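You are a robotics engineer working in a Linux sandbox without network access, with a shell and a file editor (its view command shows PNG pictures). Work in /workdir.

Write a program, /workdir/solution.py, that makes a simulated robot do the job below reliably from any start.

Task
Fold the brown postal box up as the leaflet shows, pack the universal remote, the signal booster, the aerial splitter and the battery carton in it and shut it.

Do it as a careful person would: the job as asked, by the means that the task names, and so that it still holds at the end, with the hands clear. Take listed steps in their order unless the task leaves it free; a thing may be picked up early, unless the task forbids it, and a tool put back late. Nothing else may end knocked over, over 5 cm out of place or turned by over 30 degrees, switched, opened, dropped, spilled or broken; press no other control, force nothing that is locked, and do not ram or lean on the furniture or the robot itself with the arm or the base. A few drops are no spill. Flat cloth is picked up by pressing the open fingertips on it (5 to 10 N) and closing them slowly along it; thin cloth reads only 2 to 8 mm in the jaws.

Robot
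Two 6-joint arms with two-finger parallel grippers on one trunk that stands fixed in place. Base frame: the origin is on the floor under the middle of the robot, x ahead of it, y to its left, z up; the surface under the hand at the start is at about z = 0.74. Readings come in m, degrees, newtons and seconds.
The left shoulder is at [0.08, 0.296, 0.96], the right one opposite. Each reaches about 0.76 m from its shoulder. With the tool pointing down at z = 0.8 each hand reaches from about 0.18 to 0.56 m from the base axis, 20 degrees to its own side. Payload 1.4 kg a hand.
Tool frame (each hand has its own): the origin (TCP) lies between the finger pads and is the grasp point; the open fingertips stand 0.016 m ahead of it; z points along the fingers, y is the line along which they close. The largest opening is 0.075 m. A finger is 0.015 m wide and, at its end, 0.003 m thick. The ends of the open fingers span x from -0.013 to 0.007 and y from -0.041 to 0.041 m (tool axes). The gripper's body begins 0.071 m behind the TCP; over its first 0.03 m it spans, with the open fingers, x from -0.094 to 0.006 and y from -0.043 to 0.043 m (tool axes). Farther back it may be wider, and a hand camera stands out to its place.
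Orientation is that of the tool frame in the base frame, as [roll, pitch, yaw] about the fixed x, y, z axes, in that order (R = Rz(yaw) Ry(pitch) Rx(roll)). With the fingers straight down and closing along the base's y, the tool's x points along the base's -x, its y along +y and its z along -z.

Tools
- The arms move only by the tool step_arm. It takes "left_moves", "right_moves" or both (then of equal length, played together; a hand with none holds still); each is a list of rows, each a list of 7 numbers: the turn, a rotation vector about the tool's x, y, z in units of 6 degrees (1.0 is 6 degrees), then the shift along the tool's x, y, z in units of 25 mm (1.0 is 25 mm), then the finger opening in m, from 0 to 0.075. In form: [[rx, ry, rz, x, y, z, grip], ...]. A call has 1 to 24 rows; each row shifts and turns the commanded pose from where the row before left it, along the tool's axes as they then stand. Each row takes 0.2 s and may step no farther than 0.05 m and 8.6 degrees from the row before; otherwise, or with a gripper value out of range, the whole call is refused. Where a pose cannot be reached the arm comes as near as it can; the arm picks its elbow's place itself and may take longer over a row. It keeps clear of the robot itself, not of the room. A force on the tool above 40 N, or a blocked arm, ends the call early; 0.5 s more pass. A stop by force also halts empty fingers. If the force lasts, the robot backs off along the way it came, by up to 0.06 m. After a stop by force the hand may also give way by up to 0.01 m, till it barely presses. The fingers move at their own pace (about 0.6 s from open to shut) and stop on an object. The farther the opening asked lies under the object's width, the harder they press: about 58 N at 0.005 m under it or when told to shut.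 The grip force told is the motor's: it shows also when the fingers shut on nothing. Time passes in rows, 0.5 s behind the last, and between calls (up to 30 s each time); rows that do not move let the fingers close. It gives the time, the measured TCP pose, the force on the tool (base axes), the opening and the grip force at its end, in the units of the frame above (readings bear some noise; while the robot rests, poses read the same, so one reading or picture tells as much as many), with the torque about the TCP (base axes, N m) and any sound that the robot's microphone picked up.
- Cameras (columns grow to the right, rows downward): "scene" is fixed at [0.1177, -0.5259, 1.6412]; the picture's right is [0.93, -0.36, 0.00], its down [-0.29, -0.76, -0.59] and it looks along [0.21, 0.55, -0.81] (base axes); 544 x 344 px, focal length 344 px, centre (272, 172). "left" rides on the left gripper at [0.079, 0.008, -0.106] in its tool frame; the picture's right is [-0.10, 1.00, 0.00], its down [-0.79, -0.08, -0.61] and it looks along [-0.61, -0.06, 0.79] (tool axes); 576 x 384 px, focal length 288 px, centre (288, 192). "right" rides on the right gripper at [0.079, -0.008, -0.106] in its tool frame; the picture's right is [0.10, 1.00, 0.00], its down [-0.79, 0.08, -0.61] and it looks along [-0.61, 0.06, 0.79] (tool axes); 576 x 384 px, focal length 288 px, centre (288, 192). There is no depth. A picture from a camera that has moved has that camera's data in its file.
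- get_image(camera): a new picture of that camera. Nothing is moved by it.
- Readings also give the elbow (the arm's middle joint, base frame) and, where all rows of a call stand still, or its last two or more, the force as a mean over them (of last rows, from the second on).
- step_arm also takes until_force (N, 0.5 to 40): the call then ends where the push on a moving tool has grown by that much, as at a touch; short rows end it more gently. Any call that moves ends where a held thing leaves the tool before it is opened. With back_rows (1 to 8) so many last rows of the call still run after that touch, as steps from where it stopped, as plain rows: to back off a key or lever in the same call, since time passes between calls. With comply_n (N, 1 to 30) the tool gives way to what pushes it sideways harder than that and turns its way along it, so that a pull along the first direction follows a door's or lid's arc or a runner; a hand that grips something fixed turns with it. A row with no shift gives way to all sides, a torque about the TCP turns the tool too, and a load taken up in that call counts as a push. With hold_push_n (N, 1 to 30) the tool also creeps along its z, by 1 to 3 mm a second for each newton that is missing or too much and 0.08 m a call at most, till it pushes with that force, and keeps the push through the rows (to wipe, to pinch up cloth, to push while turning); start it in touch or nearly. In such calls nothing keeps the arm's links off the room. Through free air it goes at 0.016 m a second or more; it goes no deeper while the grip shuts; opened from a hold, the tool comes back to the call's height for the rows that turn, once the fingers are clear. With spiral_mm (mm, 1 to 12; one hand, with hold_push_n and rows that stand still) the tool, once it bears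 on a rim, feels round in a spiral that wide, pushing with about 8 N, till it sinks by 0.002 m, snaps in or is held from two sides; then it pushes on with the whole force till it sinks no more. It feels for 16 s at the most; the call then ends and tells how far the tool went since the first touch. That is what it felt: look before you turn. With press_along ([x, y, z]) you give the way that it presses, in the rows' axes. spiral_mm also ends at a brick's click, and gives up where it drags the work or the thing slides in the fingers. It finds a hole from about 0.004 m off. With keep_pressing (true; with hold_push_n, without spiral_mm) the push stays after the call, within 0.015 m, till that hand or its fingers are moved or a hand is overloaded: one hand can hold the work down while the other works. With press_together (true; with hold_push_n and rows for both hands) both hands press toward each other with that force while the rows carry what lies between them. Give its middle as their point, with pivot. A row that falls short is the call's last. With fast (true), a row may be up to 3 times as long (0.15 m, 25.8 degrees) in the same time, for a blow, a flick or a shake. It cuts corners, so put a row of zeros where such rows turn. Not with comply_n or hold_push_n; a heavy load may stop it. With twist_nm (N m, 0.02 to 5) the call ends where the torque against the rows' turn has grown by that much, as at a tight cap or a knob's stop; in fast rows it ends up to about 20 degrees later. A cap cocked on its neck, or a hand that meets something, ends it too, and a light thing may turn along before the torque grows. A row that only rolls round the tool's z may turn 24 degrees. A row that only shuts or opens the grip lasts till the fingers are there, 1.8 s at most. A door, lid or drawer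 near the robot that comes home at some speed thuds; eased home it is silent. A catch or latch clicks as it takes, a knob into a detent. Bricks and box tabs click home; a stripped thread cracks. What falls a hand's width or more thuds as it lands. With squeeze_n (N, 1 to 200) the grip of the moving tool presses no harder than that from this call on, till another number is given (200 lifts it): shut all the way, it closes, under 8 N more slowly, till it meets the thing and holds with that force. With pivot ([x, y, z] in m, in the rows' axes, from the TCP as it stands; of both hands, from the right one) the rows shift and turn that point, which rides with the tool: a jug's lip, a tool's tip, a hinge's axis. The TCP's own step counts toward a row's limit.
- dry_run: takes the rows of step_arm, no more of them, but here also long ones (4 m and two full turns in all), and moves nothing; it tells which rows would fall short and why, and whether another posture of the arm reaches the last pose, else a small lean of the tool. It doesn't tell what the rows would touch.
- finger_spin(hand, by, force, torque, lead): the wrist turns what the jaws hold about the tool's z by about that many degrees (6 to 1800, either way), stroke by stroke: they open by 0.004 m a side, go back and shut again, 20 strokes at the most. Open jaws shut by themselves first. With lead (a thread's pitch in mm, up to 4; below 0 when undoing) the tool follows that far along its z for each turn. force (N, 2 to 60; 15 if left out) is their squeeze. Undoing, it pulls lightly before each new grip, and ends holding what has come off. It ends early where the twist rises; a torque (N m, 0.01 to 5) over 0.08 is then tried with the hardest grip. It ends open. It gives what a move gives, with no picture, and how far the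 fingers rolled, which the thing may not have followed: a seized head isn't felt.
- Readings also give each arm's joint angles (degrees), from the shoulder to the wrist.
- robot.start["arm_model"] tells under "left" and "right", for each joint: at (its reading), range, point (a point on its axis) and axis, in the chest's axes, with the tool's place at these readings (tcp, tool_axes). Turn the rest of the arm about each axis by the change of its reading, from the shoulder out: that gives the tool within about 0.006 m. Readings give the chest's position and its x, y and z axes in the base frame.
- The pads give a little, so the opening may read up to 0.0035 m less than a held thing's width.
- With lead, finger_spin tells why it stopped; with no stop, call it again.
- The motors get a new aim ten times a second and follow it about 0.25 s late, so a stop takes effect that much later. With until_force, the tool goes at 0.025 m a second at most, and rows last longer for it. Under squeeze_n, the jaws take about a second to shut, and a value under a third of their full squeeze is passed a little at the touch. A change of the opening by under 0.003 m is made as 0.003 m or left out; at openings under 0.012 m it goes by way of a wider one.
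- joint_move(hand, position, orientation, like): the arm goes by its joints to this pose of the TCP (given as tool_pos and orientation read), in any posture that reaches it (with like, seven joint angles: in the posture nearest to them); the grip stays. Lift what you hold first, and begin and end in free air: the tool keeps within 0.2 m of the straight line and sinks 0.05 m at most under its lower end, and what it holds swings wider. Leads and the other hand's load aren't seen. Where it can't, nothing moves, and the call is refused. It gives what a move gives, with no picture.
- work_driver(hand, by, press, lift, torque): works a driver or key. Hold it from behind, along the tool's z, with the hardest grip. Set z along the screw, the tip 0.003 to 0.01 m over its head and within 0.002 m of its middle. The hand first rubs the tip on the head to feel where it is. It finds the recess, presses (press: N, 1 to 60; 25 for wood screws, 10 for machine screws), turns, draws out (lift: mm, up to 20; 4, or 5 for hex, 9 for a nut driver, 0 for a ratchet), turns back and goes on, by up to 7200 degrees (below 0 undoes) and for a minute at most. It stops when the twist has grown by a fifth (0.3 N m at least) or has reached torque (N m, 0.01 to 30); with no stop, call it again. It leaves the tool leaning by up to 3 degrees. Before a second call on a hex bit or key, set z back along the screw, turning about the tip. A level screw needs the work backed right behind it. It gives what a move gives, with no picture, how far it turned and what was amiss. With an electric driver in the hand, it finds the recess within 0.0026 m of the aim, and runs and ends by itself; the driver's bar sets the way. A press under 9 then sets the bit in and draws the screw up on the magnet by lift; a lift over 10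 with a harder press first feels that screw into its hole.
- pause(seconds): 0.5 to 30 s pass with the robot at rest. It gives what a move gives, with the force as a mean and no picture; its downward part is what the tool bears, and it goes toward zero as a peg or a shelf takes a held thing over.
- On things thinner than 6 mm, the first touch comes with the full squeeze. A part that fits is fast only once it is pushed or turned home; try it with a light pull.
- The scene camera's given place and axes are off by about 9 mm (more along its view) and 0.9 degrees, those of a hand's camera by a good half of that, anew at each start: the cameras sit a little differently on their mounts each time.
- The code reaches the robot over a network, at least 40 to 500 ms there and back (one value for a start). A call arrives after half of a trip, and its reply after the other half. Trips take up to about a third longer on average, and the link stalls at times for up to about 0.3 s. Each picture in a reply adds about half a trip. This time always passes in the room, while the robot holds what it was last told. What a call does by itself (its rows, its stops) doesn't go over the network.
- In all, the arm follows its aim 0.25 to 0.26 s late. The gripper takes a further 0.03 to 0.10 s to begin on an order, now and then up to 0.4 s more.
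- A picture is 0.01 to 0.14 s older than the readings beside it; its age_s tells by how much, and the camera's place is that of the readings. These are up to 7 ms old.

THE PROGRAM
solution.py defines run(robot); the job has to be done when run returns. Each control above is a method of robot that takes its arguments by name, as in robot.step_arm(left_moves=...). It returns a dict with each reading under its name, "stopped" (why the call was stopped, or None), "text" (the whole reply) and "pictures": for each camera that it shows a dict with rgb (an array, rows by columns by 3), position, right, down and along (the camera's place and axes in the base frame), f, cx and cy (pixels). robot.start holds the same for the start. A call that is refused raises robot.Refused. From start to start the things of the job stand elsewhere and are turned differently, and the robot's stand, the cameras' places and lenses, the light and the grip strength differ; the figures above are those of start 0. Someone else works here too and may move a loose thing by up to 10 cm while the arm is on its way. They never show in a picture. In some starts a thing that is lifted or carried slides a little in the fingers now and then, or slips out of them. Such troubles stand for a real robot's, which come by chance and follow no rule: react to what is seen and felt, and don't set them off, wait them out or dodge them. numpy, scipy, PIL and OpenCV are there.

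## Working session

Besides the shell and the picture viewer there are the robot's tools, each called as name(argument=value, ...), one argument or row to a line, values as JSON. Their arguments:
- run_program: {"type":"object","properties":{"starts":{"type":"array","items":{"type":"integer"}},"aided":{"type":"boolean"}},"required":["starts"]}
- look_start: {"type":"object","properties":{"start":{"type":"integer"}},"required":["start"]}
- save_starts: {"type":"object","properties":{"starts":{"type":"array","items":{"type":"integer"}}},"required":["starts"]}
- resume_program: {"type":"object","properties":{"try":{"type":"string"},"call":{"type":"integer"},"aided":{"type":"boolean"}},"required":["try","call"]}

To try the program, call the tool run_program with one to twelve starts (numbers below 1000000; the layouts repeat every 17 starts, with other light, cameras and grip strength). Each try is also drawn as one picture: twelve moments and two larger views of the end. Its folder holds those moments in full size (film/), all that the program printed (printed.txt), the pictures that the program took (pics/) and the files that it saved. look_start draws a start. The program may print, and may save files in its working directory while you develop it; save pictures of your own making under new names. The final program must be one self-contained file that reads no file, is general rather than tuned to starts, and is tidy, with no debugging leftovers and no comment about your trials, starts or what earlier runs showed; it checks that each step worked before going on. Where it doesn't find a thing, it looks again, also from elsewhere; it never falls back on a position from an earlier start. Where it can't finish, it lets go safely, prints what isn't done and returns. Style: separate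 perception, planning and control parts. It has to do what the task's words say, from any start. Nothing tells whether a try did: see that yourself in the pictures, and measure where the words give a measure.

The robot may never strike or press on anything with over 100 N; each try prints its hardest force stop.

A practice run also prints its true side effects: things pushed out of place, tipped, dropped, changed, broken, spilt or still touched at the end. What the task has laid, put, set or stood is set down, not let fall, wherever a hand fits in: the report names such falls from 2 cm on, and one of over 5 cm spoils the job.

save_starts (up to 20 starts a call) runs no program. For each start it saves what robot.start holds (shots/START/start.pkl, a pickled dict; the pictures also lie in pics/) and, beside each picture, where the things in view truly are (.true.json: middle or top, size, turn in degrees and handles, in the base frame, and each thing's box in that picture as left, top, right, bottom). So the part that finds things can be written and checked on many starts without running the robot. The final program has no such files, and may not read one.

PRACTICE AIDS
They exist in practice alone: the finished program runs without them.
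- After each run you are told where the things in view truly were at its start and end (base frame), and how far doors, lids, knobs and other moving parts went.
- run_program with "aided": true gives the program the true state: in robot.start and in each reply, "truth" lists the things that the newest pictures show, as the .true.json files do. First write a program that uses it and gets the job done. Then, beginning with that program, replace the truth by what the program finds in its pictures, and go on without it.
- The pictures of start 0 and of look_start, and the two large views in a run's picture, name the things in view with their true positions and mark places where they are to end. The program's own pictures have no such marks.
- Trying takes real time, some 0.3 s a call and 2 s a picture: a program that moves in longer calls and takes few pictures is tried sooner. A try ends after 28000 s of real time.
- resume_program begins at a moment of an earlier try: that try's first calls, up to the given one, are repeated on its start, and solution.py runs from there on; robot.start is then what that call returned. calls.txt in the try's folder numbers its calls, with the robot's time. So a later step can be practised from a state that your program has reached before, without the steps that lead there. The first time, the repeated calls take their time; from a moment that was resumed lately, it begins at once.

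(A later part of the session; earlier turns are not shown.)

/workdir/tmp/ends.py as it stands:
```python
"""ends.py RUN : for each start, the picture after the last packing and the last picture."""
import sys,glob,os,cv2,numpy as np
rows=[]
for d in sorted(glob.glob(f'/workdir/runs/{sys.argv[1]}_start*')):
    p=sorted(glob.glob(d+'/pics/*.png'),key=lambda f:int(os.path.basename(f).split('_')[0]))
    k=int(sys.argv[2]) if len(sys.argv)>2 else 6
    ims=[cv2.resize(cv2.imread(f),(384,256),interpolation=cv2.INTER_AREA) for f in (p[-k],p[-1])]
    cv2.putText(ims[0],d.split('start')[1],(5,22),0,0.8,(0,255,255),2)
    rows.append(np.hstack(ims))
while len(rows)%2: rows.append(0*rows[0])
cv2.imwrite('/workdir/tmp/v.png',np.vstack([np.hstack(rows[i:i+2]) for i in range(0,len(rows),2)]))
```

```bash
cd /workdir; cat src/job.py; cat src/handling.py; cat dev/wrap.py; cat dev/full.py; cat build.py
```

```text
from folding import *

# ======================================================================================================================
# The job
# ======================================================================================================================

ATTEMPTS = 5


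def settle(w, *places):
    """Clears the way through these places and slides the box to the first of them."""
    zone = swept_zone([w.box, *places])
    for name in in_the_way(w, zone):
        set_aside(w, name, zone)
        stand_by(w, *w.arms.values())
    bring_box(w, places[0])


def far_side(w):
    settle(w, w.far_place, w.near_place)
    raise_side(w, -1)


def back_wall(w):
    if not back_is_raised(w):
        if not lid_is_down(w):
            lay_lid(w)
        settle(w, w.near_place)
        raise_back(w)


def at_near_place(step, *arguments):
    def run_there(w):
        settle(w, w.near_place)
        step(w, *arguments)
    return run_there


def side_states(s):
    return [{named('side', s): side, named('front ear', s): ear, named('back ear', s): ear}
            for side, ear in ((0, 0), (12, 0), (30, 0), (55, 0), (84, -33))]


def ear_states(s, end):
    return [{named('side', s): 84, ear_name(s, end): angle} for angle in (-33, 0, 25, 55, 88)]


def panel_states(name):
    return [{name: angle} for angle in (0, 12, 35, 62, 92)]


# What is done, how, and the states in which a mishap may leave the folds.
STEPS = [('looking the table over', survey, None),
         ('raising the far side', far_side, side_states(-1)),
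         ('raising the near side', at_near_place(raise_side, 1), side_states(1)),
         *(('folding an ear in', at_near_place(fold_ear, s, end), ear_states(s, end))
           for end in (-1, 1) for s in (-1, 1)),
         ('squaring the sides', at_near_place(square_sides), [{'side+': 82, 'side-': 82}]),
         ('folding and locking the front wall', at_near_place(fold_front), FRONT_STATES),
         ('raising the back wall', back_wall, BACK_STATES),
         ('laying the lid down', lay_lid, BACK_STATES),
         ("folding the lid's near wing", at_near_place(fold_wing, 1), panel_states('wing+')),
         ("folding the lid's far wing", at_near_place(fold_wing, -1), panel_states('wing-')),
         ("folding the lid's flap", at_near_place(fold_flap), panel_states('flap')),
         *((f'packing the {name}', partial(pack, name=name), [{}]) for name in THINGS),
         ('shutting the lid', at_near_place(shut_lid), LID_STATES)]


def free_hands(w):
    """Puts back what a hand still holds and takes both hands clear of the work."""
    if w.carrying and holds(w):
        set_down(w, w.places[w.carrying])
    w.carrying = None
    w.withdraw()
    w.rise(*w.arms.values(), height=0.16)
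    stand_by(w, *w.arms.values())


def carry_out(w, text, step, states):
    """Does a step, after a mishap once more from a fresh look. Returns whether it is done."""
    for attempt in range(ATTEMPTS):
        try:
            if attempt and states:
                find_box_again(w, states)
            step(w)
            return True
        except (Trouble, w.robot.Refused) as trouble:
            print(f'{text}: {trouble}')
        for _ in range(3):
            try:
                free_hands(w)
                break
            except (Trouble, w.robot.Refused) as trouble:
                print(f'freeing the hands: {trouble}')
    return False


def run(robot):
    w = Workplace(robot)
    for k, step in enumerate(STEPS):
        if not carry_out(w, *step):
            print('Not done:', '; '.join(text for text, _, _ in STEPS[k:]))
            return
    print('The box is folded, packed and shut.')
from surveying import *

# ======================================================================================================================
# Steps: moving and packing the things
# ======================================================================================================================

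CARRY = 0.068
TRIES = 8


def nearest_arm(w, place):
    return w.arms['left' if place[1, 3] > 0 else 'right']


def sight(w, arm, name):
    """A sighting of a thing from where the hand is, turned the way round in which it was last known, or None."""
    seen = find_thing(w.shoot(arm), name, arm.hidden, TABLE + CARD * MM * on_card(w, w.places[name]))
    if seen is not None and seen.place[:, 0] @ w.places[name][:, 0] < 0:
        seen.place = seen.place @ pose(vec(), rot(EZ, 180))
    return seen


def locate(w, name):
    """Looks at a thing from close by, searching for it if it is not where it was."""
    for height, turn in ((0.13, 0), (0.17, 25), (0.13, -25), (0.2, 0)):
        if name not in w.places:
            search(w, [name])
        arm = nearest_arm(w, w.places[name])
        stand_by(w, w.other(arm))
        w.rise(arm)
        reach(w, arm, Aim(viewpoint(arm, w.places[name], height, turn), OPEN), rest=3)
        seen = sight(w, arm, name)
        if seen is None:
            del w.places[name]
            continue
        w.places[name] = seen.place
        if seen.overlap > (0.8 if seen.quality > 10 else 0.6) and seen.share > 0.6:
            return
    if name not in w.places:
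        raise Trouble(f'cannot see the {name} from close by')


def let_go(w, arm, opening):
    """Opens the jaws under the gentle squeeze, and only then lifts that limit."""
    w.carrying, held = None, arm.opening
    for wider in (0.005, 0.009, 0.014):
        w.play({arm: [(arm.commanded, max(opening, held + wider))] * 4})
        if arm.opening > min(held + 0.002, OPEN - 0.002):
            break
    w.play({arm: [(arm.commanded, arm.grip)]}, squeeze_n=200)


def take_hold(w, name, grasp, place, height):
    """Lowers the hand around the thing from that height and shuts it. Returns whether the thing is held."""
    arm, thing = grasp.arm, THINGS[name]
    w.move({arm: [Aim(grasp.at(place, height), grasp.opening), Aim(grasp.at(place))]}, step=0.01, rest=2)
    w.move({arm: Aim(grasp.at(place), 0)}, rest=3, squeeze_n=thing.squeeze)
    if not -0.006 < arm.opening - thing.size[1] < 0.004:
        let_go(w, arm, grasp.opening)
        return False
    w.carrying, w.grasp, w.places[name] = name, grasp, place
    return True


def pick_up(w, name, grasp):
    """Returns whether the thing was where it had been seen and is now held."""
    arm, place = grasp.arm, w.places[name]
    stand_by(w, w.other(arm))
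    reach(w, arm, Aim(grasp.at(place, 0.09), OPEN))
    w.move({arm: Aim(grasp.view(place))}, rest=3)
    seen = sight(w, arm, name)
    if seen is None:
        return False
    if gap(seen.place, place)[0] > 0.015 or gap(seen.place, place)[1] > 12:
        w.places[name] = seen.place
        return False
    if seen.share > 0.7 and seen.overlap > 0.85:
        place = seen.place
    if not take_hold(w, name, grasp, place, 0.03):
        return False
    w.move({arm: Aim(grasp.at(place, 0.015))}, step=0.01)
    grasp.askew = 0
    return True


def holds(w):
    return w.grasp.arm.opening > THINGS[w.carrying].size[1] - 0.007


def carry(w, arm, goal, height):
    """Carries the held thing over the card to a height above a tool pose, straight in and out if that is far off."""
    start, level = arm.pose(), goal[2, 3] + max(height, w.headroom)
    way = [start, drawn_in(arm, start), drawn_in(arm, goal), goal] if gap(start, goal)[0] > 0.15 else [start, goal]
    way = [arm.within_reach(shifted(T, vec(z=level - T[2, 3]))) for T in way] + [shifted(goal, vec(z=height))]
    w.move({arm: [Aim(T) for T in way]}, step=0.035, rest=2)
    if not holds(w):
        raise Trouble(f'the {w.carrying} slipped out of the fingers')


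def set_down(w, goal):
    """Carries the held thing to a place on the table and leaves it there."""
    name, grasp, arm = w.carrying, w.grasp, w.grasp.arm
    carry(w, arm, grasp.at(goal), 0.035)
    w.move({arm: Aim(grasp.at(goal, -0.001))}, step=0.01, rest=2)
    let_go(w, arm, THINGS[name].size[1] + 0.016)
    w.places[name] = goal
    w.move({arm: Aim(grasp.at(goal, CARRY))})


def fetch(w, name):
    """Draws a thing that no grasp fits to a better place with a shut finger."""
    arm = nearest_arm(w, w.places[name])
    plan = plan_fetch(w, arm, name)
    if plan is None:
        raise Trouble(f'the {name} is out of reach')
    T, shift, push = plan
    way, length = unit(shift), np.linalg.norm(shift) + 0.025
    reach(w, arm, Aim(shifted(T, vec(z=0.06)), 0))
    w.move({arm: [Aim(T), Aim(T, force=-push * EZ)]}, step=0.008, rest=2)
    drag = push * (0.4 * way - EZ)
    w.move({arm: [Aim(shifted(T, d * way), force=drag) for d in np.linspace(0.01, length, 12)]}, rest=1)
    w.move({arm: [Aim(shifted(T, vec(z=z) + (length - back) * way))
                  for back, z in ((0, 0), (0.005, 0.02), (0.005, 0.1))]})
    w.places[name] = shifted(w.places[name], shift)


def set_aside(w, name, zone):
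    """Moves a thing to a free place outside the zone, from which it can be packed."""
    for _ in range(TRIES):
        locate(w, name)
        grasp = plan_grasp(w, name)
        if grasp is None:
            fetch(w, name)
            continue
        goal = parking_place(w, name, grasp, zone)
        if goal is None:
            raise Trouble(f'there is no room to put the {name} aside')
        if pick_up(w, name, grasp):
            set_down(w, goal)
            return
    raise Trouble(f'cannot take hold of the {name}')


def put_in_box(w, name, grasp):
    arm, thing = grasp.arm, THINGS[name]

    def at(aside, height, grip=None):
        return Aim(grasp.at(slot(w, name, grasp.turn, aside), height), grip)

    def lay_down(*way):
        w.move({arm: [*way, at(-thing.nudge / 2, 0.002), at(0, -0.001)]}, step=0.01, rest=2)
        let_go(w, arm, thing.size[1] + 0.005)
        w.places[name] = slot(w, name, grasp.turn)
        w.move({arm: [at(0, 0.03), at(0, 0.06)]}, step=0.012)
        w.move({arm: at(0, 0.1, OPEN)}, rest=2)
        seen = sight(w, arm, name)
        if seen is None or not in_box(w, name, seen.place):
            raise Trouble(f'the {name} is not seen to lie in the box')
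        w.places[name] = seen.place

    carry(w, arm, at(thing.nudge, 0).T, CARRY)
    w.look(arm)
    lay_down(at(thing.nudge, CARRY), at(thing.nudge, 0.004))
    grasp.opening = thing.size[1] + 0.01
    if under_wing(w, name) and take_hold(w, name, grasp, w.places[name], CARRY):
        lay_down(at(-thing.nudge, 0.002))
    w.packed.append(name)


def pack(w, name):
    for _ in range(TRIES):
        locate(w, name)
        grasp = plan_grasp(w, name, packing_tilts(w, name))
        leaves_room = len(w.packed) == len(THINGS) - 1 or gap(w.places[name], slot(w, name, 0))[0] < 0.012
        if in_box(w, name, w.places[name]) and (grasp is None or leaves_room):
            w.packed.append(name)
            return
        if grasp is None and plan_grasp(w, name) is None:
            fetch(w, name)
        elif grasp is None:
            set_aside(w, name, work_zone(w.box))
        elif pick_up(w, name, grasp):
            put_in_box(w, name, grasp)
            return
    raise Trouble(f'cannot take hold of the {name}')
"""Development wrapper: logs truth against what the program measures, saves states for resuming."""
import sys; sys.path.insert(0,'/workdir/src')
import pickle, traceback, time
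from job import *
import control, job
np.set_printoptions(precision=1,suppress=True,linewidth=200)
NAMES={'inner wall':'inner','wall top':'rim','lid flap':'flap','front wall':'front','lid':'lid','back wall':'back'}
LOG=open('log.txt','w'); SHOTS=[]; STATES={}; TRACE={}; TRACE_KEYS=[]
def log(*a): print(*a,file=LOG,flush=True)
class Spy:
    def __init__(s,robot,base): s.r=robot; s.base=base; s.start=robot.start; s.Refused=robot.Refused; s.truth={}; s.w=None; s.t=0; s.fresh={}; s.fmax=0
    @property
    def n(s): return s.r._n-1+s.base
    def __getattr__(s,k):
        f=getattr(s.r,k)
        def call(**kw):
            w=s.w
            if w is not None and s.t:
                pass
            r=f(**kw); s.t=r.get('time',s.t)
            if r.get('truth'): s.fresh={t['name']:t for t in r['truth']}; s.truth.update(s.fresh)
            if k=='joint_move': log(f'  [{s.n}] ANCHOR',kw['hand'],(np.array(r[kw['hand']+'_tool_pos'])-kw['position'])*1000)
            if k=='step_arm':
                who=[x.name for x in traceback.extract_stack()[:-1] if 'src/' in x.filename and x.name not in('play','move','travel','<lambda>','run_there')][-2:]
                txt=''
                for h in SIDE:
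                    if h+'_moves' in kw: txt+=' %s p%s F%s o%.1f'%(h[0],(np.array(r[h+'_tool_pos'])-[0,0,.74])*1000,np.array(r[h+'_wrist_force']).round(),r[h+'_opening']*1000)+(' G%.0f'%r[h+'_grasp_force'] if r[h+'_opening']>.001 and r[h+'_grasp_force']>2 else '')
                if 'click' in r['text']: txt+=' CLICK*%d'%r['text'].count('click')
                if TRACE and any(k_ in '/'.join(who) for k_ in TRACE):
                    cam=TRACE[[k_ for k_ in TRACE if k_ in '/'.join(who)][0]]
                    q=s.r.get_image(camera=cam); s.fresh={t['name']:t for t in q['truth']}; s.truth.update(s.fresh)
                    tf=true_folds(w); txt+=' >> '+(tab(tf) if 'TAB' in TRACE_KEYS else fs(tf,TRACE_KEYS or None))
                    sh=Shot(cam,q['pictures'][cam]); sh.n=s.n; SHOTS.append(sh)
                log(f'  [{s.n}] t{s.t:.0f}','/'.join(who),len(kw.get('left_moves') or kw['right_moves']),txt,r['stopped'] or '',r.get('sound') or '', re.search(r'.*out of reach.*',r['text']).group(0)[:300] if 'out of reach' in r['text'] else '')
            return r
        return call
def true_folds(w,fresh=True):
    T=w.robot.fresh if fresh else w.robot.truth; out={}; far='left' if np.linalg.det(w.box)>0 else 'right'
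    for k,t in T.items():
        if 'now' not in t: continue
        k=k.replace('brown postal box ',''); a,_,b=k.partition(' ')
        out[(b.replace('lid ','')+('-' if a==far else '+')) if a in('left','right') else NAMES.get(k,k)]=t['now']
    return out
def tab(t):
    if not all(k in t for k in('front','rim','inner')): return fs(t,['front','rim','inner'])
    a=np.radians(np.cumsum([t['front'],t['rim'],t['inner']])); L=np.array([49,6.8,50.8])
    return '%.1f/%.1f/%.1f tab y%.2f z%.2f'%(t['front'],t['rim'],t['inner'],-L@np.cos(a),L@np.sin(a))
def true_box(w):
    t=w.robot.truth.get('brown postal box')
    return t and box_frame(*t['centre'][:2],t['yaw']+90)
def fs(d,keys=None): return ' '.join('%s=%.0f'%(k.replace('front ','f').replace('back ','b'),v) for k,v in d.items() if abs(v)>1 and (keys is None or k in keys))
_look=Workplace.look
def look(w,arm,*a,**k):
    before=(w.box,dict(w.folds),dict(w.doubts))
    try: return _look(w,arm,*a,**k)
    finally:
        f=w.fit; tb=true_box(w); txt=''
        if tb is not None and hasattr(w,'gauge'):
            e=inv(w.gauge@tb)@w.box; txt='boxerr %s %.1f'%(e[:2,3]/MM,heading(e[:,0]))
        tf=true_folds(w); bad={k:w.folds[k] for k in tf if abs(tf[k]-w.folds[k])>5}
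        log(f'  [{w.robot.n}] LOOK {arm.name[0]} sup {f.support} ag {f.against} shift',arm.shift/MM,'dbox',(inv(before[0])@w.box)[:2,3]/MM,txt,'| true',fs(tf),'| off',{k:round(v) for k,v in bad.items()})
        SHOTS[-1].ctx=before; SHOTS[-1].args=(a,k); SHOTS[-1].tf=tf
Workplace.look=look
_shoot=Rig.shoot
def shoot(w,arm):
    s=_shoot(w,arm); s.cam0=s.camera; s.n=w.robot.n; s.truth=w.robot.fresh; SHOTS.append(s); return s
Rig.shoot=shoot
import handling
_sight=handling.sight
def sight(w,arm,name,*a):
    s=_sight(w,arm,name,*a); t=w.robot.truth.get(name)
    txt='none' if s is None else 'q%.1f ov%.2f sh%.2f moved %s'%(s.quality,s.overlap,s.share,(s.place[:2,3]-w.places[name][:2,3])/MM)
    if s is not None and t: txt+=' err %s'%((s.place[:3,3]-apply(w.gauge,t['centre']))[:2]/MM)
    log(f'  [{w.robot.n}] SIGHT {arm.name[0]} {name}',txt); return s
handling.sight=sight
def save(w,key):
    r=w.robot; w.robot=None; f=getattr(w,'fit',None); w.fit=None
    STATES[key]=(r.n,pickle.dumps(w)); w.robot=r; w.fit=f
    pickle.dump(STATES,open('states.pkl','wb'))
def restore(robot,folder,key):
    n,blob=pickle.load(open(f'/workdir/runs/{folder}/states.pkl','rb'))[key]
    w=pickle.loads(blob); [a.__dict__.setdefault('adrift',False) for a in w.arms.values()]; w.robot=Spy(robot,0); w.robot.base=n-w.robot.n; w.robot.w=w
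    return w
def fresh(robot):
    w=Workplace(Spy(robot,0)); w.robot.w=w; return w
def report(w,tag):
    tb=true_box(w); txt=''
    if tb is not None and w.box is not None:
        if not hasattr(w,'gauge'): w.gauge=w.box@inv(tb)
        txt='box(%.0f,%.0f,%.0f) '%(*w.box[:2,3]/MM,heading(w.box[:,1]))+fs(true_folds(w,False))
        for n in w.packed:
            t=w.robot.truth[n]; txt+=' %s%s/%.0f'%(n[-4:],apply(inv(tb),t['centre'])/MM,wrap(t['yaw']-heading(tb[:,0]),90))
    log(f'== [{w.robot.n}] t{w.robot.t:.0f} {tag}:',txt)
    return txt
def dump():
    for s in SHOTS:
        s.__dict__.pop('card_and_background',None)
        if s.rgb.ndim==3: s.rgb=cv2.imencode('.jpg',s.rgb[...,::-1],[cv2.IMWRITE_JPEG_QUALITY,97,cv2.IMWRITE_JPEG_SAMPLING_FACTOR,cv2.IMWRITE_JPEG_SAMPLING_FACTOR_444])[1].ravel()
    pickle.dump(SHOTS,open('shots.pkl','wb'))
def _print(*a):
    e=sys.exc_info()[1]
    where=[(x.name,x.lineno) for x in traceback.extract_tb(e.__traceback__)[2:-1]] if e else ''
    log('TROUBLE',*a,where); "test drop" in str(a[0]) or NOTES.append("[%d] %s"%(W[0].robot.n,str(a[0])[:90]))
job.print=_print; NOTES=[]; W=[None]
def steps(w,first=0,last=99):
    k=first; W[0]=w; txt=''
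    try:
        for k,step in list(enumerate(STEPS))[first:last+1]:
            save(w,k); ok=carry_out(w,*step); txt=report(w,f'{k} {step[0]}')
            if not ok: print('FAILED',k,NOTES); return
        save(w,k+1); print('OK',k,NOTES,fs(true_folds(w,False)))
    except Exception as e:
        print('CRASH',k,repr(e),NOTES,[(x.name,x.lineno) for x in traceback.extract_tb(e.__traceback__)[1:]]); traceback.print_exc(file=LOG)
    finally: dump()
def adopt(robot,folder,key,call):
    """State of step `key`, but the robot is at a later call (hands in free air)."""
    w=restore(robot,folder,key); w.robot.base=call-(w.robot.n-w.robot.base); W[0]=w
    for a in w.arms.values():
        a.update(robot.start); a.commanded=a.read; a.grip=a.opening if a.opening>.001 else 0; w.anchor(a)
    return w
import sys; sys.path.insert(0,'/workdir/dev')
from wrap import *
def run(robot):
    steps(fresh(robot))
"""Joins the modules in src/ into one file."""
import re,sys
HEAD='''"""Folds the brown postal box up as its leaflet shows, packs the four things in it and shuts it.

The parts, in order: geometry, models, perception, control, planning, the steps, and the job that runs them.
"""
'''
parts=[]
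for m in 'geometry models perception control planning surveying handling folding job'.split():
    s=open(f'/workdir/src/{m}.py').read()
    parts.append(re.sub(r'\Afrom \w+ import \*\n+','',s).strip('\n'))
text=HEAD+'\n\n\n'.join(parts)+'\n'
text=text.replace("        self.fit = fit\n","")
open(sys.argv[1] if len(sys.argv)>1 else '/workdir/solution.py','w').write(text)
```

```bash
cd /workdir; python tmp/ends.py 132; ls runs | tail -30
```

```text
129_start235
130_start210
130_start223
130_start224
130_start231
130_start235
130_start76
131_start237
131_start238
131_start239
131_start240
131_start241
131_start242
131_start243
131_start244
131_start245
131_start246
131_start247
131_start248
132_start249
132_start250
132_start251
132_start252
132_start253
133_start251
134_start251
135_start251
136_start251
137_start251
138_start251
```

View /workdir/tmp/v.png

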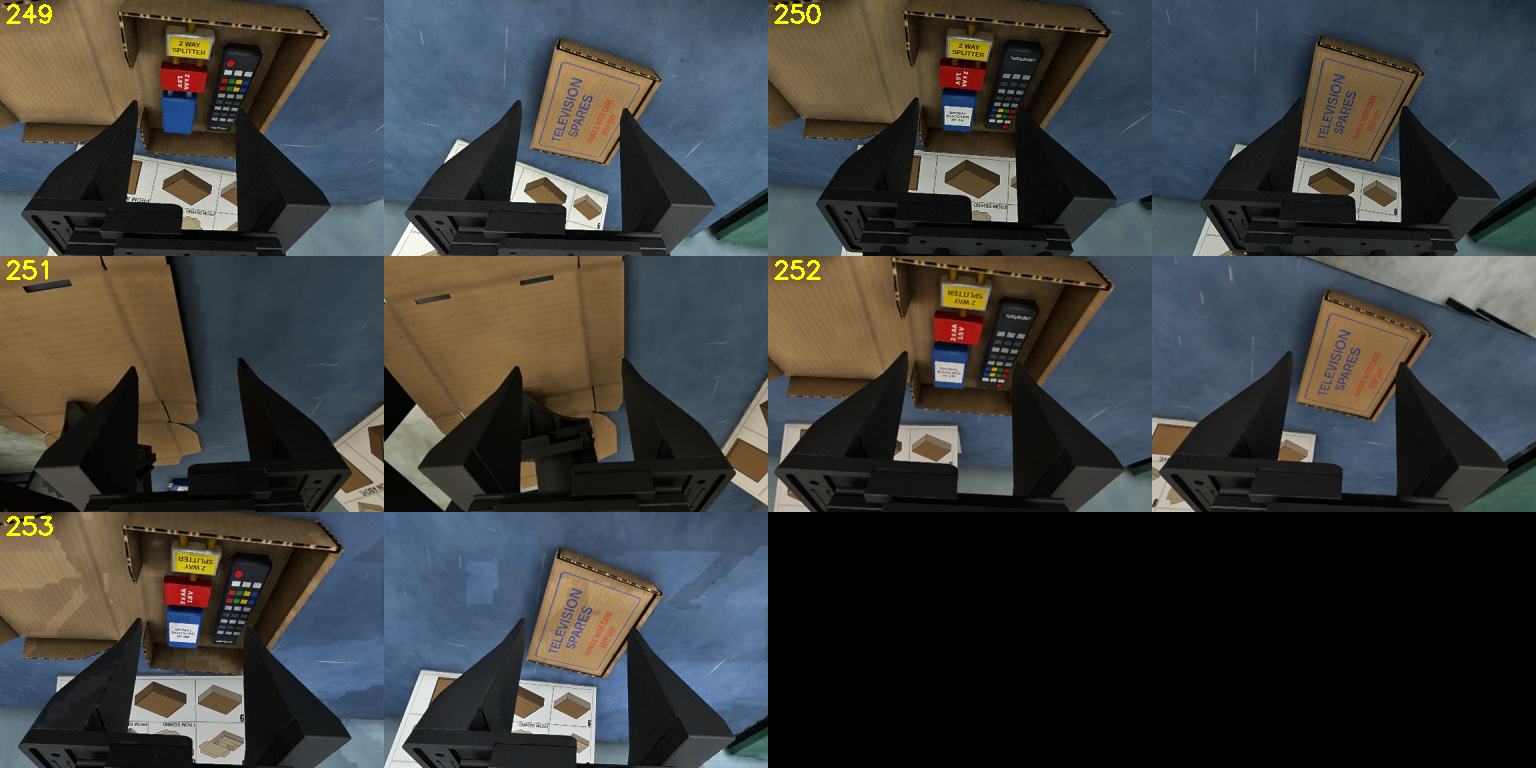

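```bash
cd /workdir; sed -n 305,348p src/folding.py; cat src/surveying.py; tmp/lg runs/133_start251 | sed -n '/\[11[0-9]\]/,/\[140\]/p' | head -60
```

```text
        poses = panel_poses({**w.folds, 'front': 47, 'rim': rim})
        return w.aim(apply(poses['rim'], vec(12, -132.5 - back, 1.5) * MM) / MM, tool(EX, EY, 43 - rim), grip=grip,
                     force=-poses['front'][:3, 2] * np.interp(rim, [10, 40], [0, 3]))

    w.move({arm: at(10, 72, 0.05)}, rest=2)
    w.expect({'front': 41, 'rim': w.folds['rim'] + 2, 'inner': w.folds['inner'] + 3}, 4)
    w.look(arm)
    w.move({arm: [at(10, 10, 0.05), at(10, 0, 0.03), at(10, 0, 0.016)]}, step=0.015, rest=1)
    w.move({arm: at(10)}, rest=3)
    w.move({arm: [at(rim) for rim in np.linspace(16, 64, 9)]}, rest=3)
    w.move({arm: [at(45), at(30), at(30, 0, 0.04)]}, rest=2)
    w.move({arm: at(30, 75, 0.04)})
    w.expect({'front': 40, 'rim': 28, 'inner': 9}, 5)


def roll_front(w, arm):
    """Raises the front wall and, with the outer finger against it, rolls its upper part over the ears."""
    def rolling(angle, outer):
        (c, s), off = cos_sin(angle), np.interp(angle, [0, 90], [5, 1.5])
        y, z = -79 + 29 * s - off * c, 53 + 29 * c + off * s
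        span = y - outer, z - 37
        return at_front(w, y, z, heading(span), np.hypot(*span), vec(0, c, -s) * 5 + vec(y=2))

    if w.folds['rim'] < 20:
        w.move({arm: scoop_front(w, arm, 0)})
        crease_rim(w, arm)
    scoop_front(w, arm, 56)
    rows = ((30, -108), (45, -96), (60, -88), (75, -86), (86, -86))
    w.move({arm: [rolling(*row) for row in rows if row[0] > w.folds['rim'] + w.folds['inner'] - 5]}, step=0.006, rest=1)


def right_front(w, arm):
    """Pushes a front wall that is rolled over, but has sprung outward, upright between the open fingers."""
    def at(angle, up=0.0, push=0.0):
        (c, s), (across, rise) = cos_sin(angle), 75 * np.array(cos_sin(36))
        return at_front(w, -81.7 - 34 * c - 3 * s + across, 34 * s + rise + up, 36, 75, vec(y=push))

    start = max(w.folds['front'] - 22, 15)
    w.move({arm: [at(start, 50), at(start)]}, rest=2)
    way = [at(a, 0, 4) for a in np.linspace(start + 15, 90, 6)] + [at_front(w, -46, 66, 32, 47, (0, 2, -2))]
    w.move({arm: way}, step=0.01, rest=1)


def tuck_front(w, arm):
from planning import *

# ======================================================================================================================
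# Steps: looking the table over
# ======================================================================================================================

# Views are given for the left hand, as x, y, z, facing, tilt and lean; the close ones from the middle of the blank.
WIDE_VIEWS = ((0.27, 0.36, 1.0, 30, -7, 0), (0.28, 0.27, 1.0, -50, -7, 0))
FAR_VIEWS = ((0.30, 0.31, 0.93, 5, 20, 0),)
SPARE_VIEWS = ((0.30, 0.30, 0.92, -30, 22, 0), (0.26, 0.42, 0.92, 60, 5, 0), (0.38, 0.36, 0.98, 10, 5, 0))
CLOSE_VIEWS = ((-0.06, 0.10, 0.12, -75, 10, 0), (-0.08, 0.13, 0.10, 0, 0, -35), (-0.08, 0.03, 0.20, -15, 0, 0),
               (-0.11, 0.0, 0.08, 0, -8, 0), (-0.04, -0.03, 0.10, -10, 15, -30), (-0.04, -0.03, 0.09, 55, 15, 0),
               (-0.07, 0.05, 0.10, 0, 5, 20))
STAND_BY = (0.29, 0.35, 0.94, 0, 0, 0)


def view(arm, x, y, z, facing, tilt, lean):
    s = SIDE[arm.name]
    return gaze(x, s * y, z, s * facing, tilt, s * lean)


def reach(w, arm, aim, rest=0):
    """Travels to an aim, going straight in and out where the hand is far from the shoulder."""
    way = [drawn_in(arm, T) for T in (arm.pose(), aim.T) if gap(T, drawn_in(arm, T))[0] > 0.02]
    if gap(arm.pose(), aim.T)[0] < 0.15:
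        way = []
    w.travel({arm: [Aim(w.raised(T), aim.grip) for T in way] + [aim]}, rest)


def stand_by(w, *arms):
    """Takes the hands up and to their own sides."""
    for arm in arms:
        if gap(arm.pose(), view(arm, *STAND_BY))[0] > 0.02:
            w.rise(arm)
            reach(w, arm, Aim(view(arm, *STAND_BY)))


def look_around(w, views):
    shots = []
    for row in views:
        w.travel({arm: Aim(view(arm, *row), OPEN) for arm in w.arms.values()}, rest=3)
        shots += [w.shoot(arm) for arm in w.arms.values()]
    return shots


def balance(w, shots):
    for arm in w.arms.values():
        arm.gains = white_balance([shot for shot in shots if shot.name == arm.name])
    for shot in shots:
        w.located(shot)


def note_things(w, shots, names):
    """Notes where these things are seen best. Returns those that are not seen."""
    missing = []
    for name in names:
        sightings = [find_thing(shot, name, w.arms[shot.name].hidden) for shot in shots]
        best = max(filter(None, sightings), key=lambda sighting: sighting.quality, default=None)
        if best:
            w.places[name] = best.place
        else:
            w.places.pop(name, None)
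            missing.append(name)
    return missing


def search(w, names, shots=()):
    """Finds the things in the pictures at hand, or in new ones from more and more places."""
    for views in (WIDE_VIEWS + FAR_VIEWS, SPARE_VIEWS):
        names = note_things(w, shots, names)
        if not names:
            return
        stand_by(w, *w.arms.values())
        shots = look_around(w, views)
    names = note_things(w, shots, names)
    if names:
        raise Trouble('cannot find the ' + ' and the '.join(names))


def survey(w):
    """Finds the blank, calibrates both arms on it and finds everything else."""
    arms = list(w.arms.values())
    shots = look_around(w, FAR_VIEWS + WIDE_VIEWS)
    balance(w, shots)
    scene = Shot('scene', w.robot.get_image(camera='scene')['pictures']['scene'])
    scene.gains = white_balance([scene])
    box, score = find_box(shots + [scene], [FLAT], range(0, 360, 4))
    if score < 0.6:
        raise Trouble('cannot find the flat box')
    reversed_box, _ = find_box(shots + [scene], [FLAT], heading(-box[:, 1]) + np.arange(-20, 21, 4))
    x, y, _ = apply(box, vec(y=0.07))
    for arm in arms:
        stand_by(w, *arms)
        for dx, dy, dz, *angles in CLOSE_VIEWS:
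            ahead, aside = np.clip(x + dx, 0.28, 0.345), np.clip(y * SIDE[arm.name] + dy, -0.03, 0.3)
            T = view(arm, ahead, aside, TABLE + dz, *angles)
            if joint_margin(arm.name, T) > 3:
                w.travel({arm: Aim(T)}, rest=3)
                shots.append(w.shoot(arm))
    stand_by(w, *arms)

    for arm in arms:
        arm.offsets, arm.mount = np.zeros(6), arm.given_mount
    balance(w, shots)
    results = [calibrate(shots, guess) for guess in (box, reversed_box)]      # from afar its two ends look alike
    w.box, calibrations, agreeing = max(results, key=lambda result: result[2])
    if agreeing < 6:
        raise Trouble('the pictures of the flat box do not agree')
    for arm in arms:
        arm.offsets, arm.mount = calibrations[arm.name]
        arm.hidden = find_gripper([shot for shot in shots if shot.name == arm.name])
    w.front_hand, w.lid_hand = sorted(arms, key=lambda arm: SIDE[arm.name] * w.box[1, 1])
    shots = [w.located(shot) for shot in shots]
    w.edge, w.table = find_table(shots)
    if w.edge is None:
        raise Trouble("cannot find the table's edge")
    w.leaflet = find_leaflet(shots, w.edge)
    search(w, THINGS, shots)
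    w.far_place, w.near_place = work_places(w)


def look_over(w, arm, y, guesses, slide=(0.006, 1.5)):
    """Looks at the box from well above a place on its middle line."""
    x, y, _ = apply(w.box, vec(y=y) * MM)
    T = view(arm, np.clip(x - 0.1, 0.28, 0.38), max(y * SIDE[arm.name], 0), TABLE + 0.22, -10, 0, 0)
    w.travel({arm: Aim(T, OPEN)}, rest=3)
    w.look(arm, guesses, slide, leeway=0.4)
    stand_by(w, arm)


def find_box_again(w, guesses=({},)):
    """Finds the box and its folds when they are not known for sure; the guesses tell how the folds may stand."""
    def look_closely():
        for arm, y, slide in ((w.lid_hand, 100, (0.02, 4.0)), (w.front_hand, -20, (0.006, 1.5))):
            w.doubts.update(dict.fromkeys(guesses[0], 8))
            look_over(w, arm, y, guesses, slide)

    stand_by(w, *w.arms.values())
    known, folds = w.box, dict(w.folds)
    try:
        look_closely()
    except Trouble:
        stand_by(w, *w.arms.values())
        shots, headings = look_around(w, WIDE_VIEWS), heading(known[:, 1]) + np.arange(-48, 49, 3)
        w.box, w.folds = find_box(shots, [{**folds, **guess} for guess in guesses], headings)[0], folds
        look_closely()sed: can't read /workdir/runs/runs/133_start251/log.txt: No such file or directory
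```

```bash
cd /workdir; cat tmp/lg; sed -n 1,400p runs/132_start251/calls.txt | sed -n 120,140p | cut -c1-300; for r in 134 135 136 137; do echo == $r; head -c 2500 runs/${r}_start251/printed.txt; done
```

```text
#!/bin/bash
# compact log: tmp/lg RUNDIR [regex]
sed -E 's/ ?(bear|fear|side)[+-]=[0-9]+//g; s/ (rim|inner|front)=[0-9]+//g; s/carry_out\///; s/\| off.*//; s/  +/ /g' /workdir/runs/$1/log.txt | grep -vE "stand_by|${2:-XXXX}" | cut -c1-170
120 229.3 s step_arm
121 229.7 s get_image
122 231.7 s step_arm
123 232.1 s get_image
124 235.2 s step_arm
125 236.7 s step_arm
126 239.2 s step_arm
127 241.3 s step_arm
128 244.3 s step_arm
129 244.8 s get_image
130 247.5 s step_arm
131 249.0 s step_arm
132 250.6 s step_arm
133 253.6 s step_arm
134 255.3 s step_arm
135 255.8 s get_image
136 257.6 s step_arm
137 263.4 s step_arm
138 266.5 s step_arm
139 269.4 s step_arm
140 270.7 s step_arm
== 134
left [[0.504, 0.1284, 0.7972], [-177.9, 9.8, 88.1], [0.0, -0.9, 2.1], 0.075, 0.0]
right [[0.3393, 0.0266, 0.7529], [149.4, -1.0, -176.8], [-0.1, -2.0, 25.8], 0.0, 39.5]
{'': (None, [0.351, 0.095, 0.741], -178.0), 'left side': (12.4, [0.477, 0.099, 0.747], None)}
== 135
None
time: 244.3
left_tool_pos: [0.4616, 0.116, 0.8105]
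left_orientation: [146.3, -6.3, 87.7]
left_wrist_force: [3.6, -3.1, -1.4]
left_mean force: [2.22, -2.13, -1.83]
left_torque: [0.05, 0.09, -0.05]
left_opening: 0.075
left_grasp_force: 0.0
left_joint angles: [37.9, 34.4, 0.0, 111.1, 8.9, 113.4, -61.7]
left_elbow: [0.1929, 0.1961, 1.178]
right_tool_pos: [0.3384, -0.0629, 0.862]
right_orientation: [150.0, -0.1, -178.0]
right_wrist_force: [0.9, 0.3, 1.4]
right_mean force: [0.34, 0.4, -0.04]
right_torque: [0.02, -0.02, 0.0]
right_opening: 0.0
right_grasp_force: 39.7
right_joint angles: [25.5, 23.4, 0.0, 109.9, 33.8, 62.6, 26.7]
right_elbow: [0.1731, -0.246, 1.202]
left joints allow a turn about the tool's z of: [50.0, -190.0]
chest position: [0.0, 0.0001, 0.96]
chest axes: [[1.0, 0.0, 0.0], [0.0, 1.0, 0.0], [0.0, 0.0, 1.0]]
== 136
None
time: 241.3
left_tool_pos: [0.4575, 0.1223, 0.7626]
left_orientation: [159.2, -3.8, 90.3]
left_wrist_force: [3.5, 0.1, 23.1]
left_torque: [-0.14, 0.47, -0.23]
left_opening: 0.0587
left_grasp_force: 7.4
left_joint angles: [34.4, 43.3, 0.0, 101.5, 19.8, 104.6, -58.0]
left_elbow: [0.2261, 0.186, 1.152]
right_tool_pos: [0.3384, -0.063, 0.8619]
right_orientation: [149.9, -0.2, -178.1]
right_wrist_force: [-0.7, -0.5, 1.3]
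right_torque: [-0.04, 0.01, 0.07]
right_opening: 0.0
right_grasp_force: 40.5
right_joint angles: [25.5, 23.4, 0.0, 109.9, 33.8, 62.6, 26.7]
right_elbow: [0.1732, -0.2461, 1.2021]
left joints allow a turn about the tool's z of: [60.0, -180.0]
chest position: [-0.0002, 0.0, 0.96]
chest axes: [[1.0, 0.0, 0.0003], [0.0, 1.0, 0.0001], [-0.0003, -0.0001, 1.0]]
== 137
start 241.3 [0.4575, 0.1223, 0.7626] [159.2, -3.8, 90.3] [3.5, 0.1, 23.1] 0.0587 7.4 None ["left joints allow a turn about the tool's z of: [60.0, -180.0]"]
still 246.1 [0.4607, 0.1217, 0.764] [158.0, -3.6, 91.0] [-3.2, 1.5, 1.3] 0.0 40.2 None ["left joints allow a turn about the tool's z of: [60.0, -180.0]"]
open 248.0 [0.4712, 0.1204, 0.7712] [155.0, -3.9, 90.9] [3.2, 0.5, 5.7] 0.0745 0.1 None ["left joints allow a turn about the tool's z of: [60.0, -180.0]"]
still 249.3 [0.4712, 0.1204, 0.7712] [155.0, -3.9, 90.8] [2.8, 0.2, 5.9] 0.0745 0.1 None ["left joints allow a turn about the tool's z of: [60.0, -180.0]"]
up 250.4 [0.4586, 0.1206, 0.7731] [157.4, -4.0, 90.4] [3.9, -1.9, -2.1] 0.075 0.1 None ["left joints allow a turn about the tool's z of: [60.0, -180.0]"]
up 251.5 [0.4533, 0.1192, 0.785] [157.7, -3.8, 90.3] [3.2, -1.8, -2.4] 0.075 0.1 None ["left joints allow a turn about the tool's z of: [60.0, -180.0]"]
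up 252.6 [0.4482, 0.1187, 0.7961] [157.8, -3.7, 90.3] [2.8, -1.9, -1.9] 0.075 0.0 None ["left joints allow a turn about the tool's z of: [60.0, -180.0]"]
up 253.7 [0.4436, 0.1173, 0.8078] [157.8, -3.5, 90.2] [3.7, -1.0, -0.9] 0.075 0.0 None ["left joints allow a turn about the tool's z of: [60.0, -180.0]"]
```

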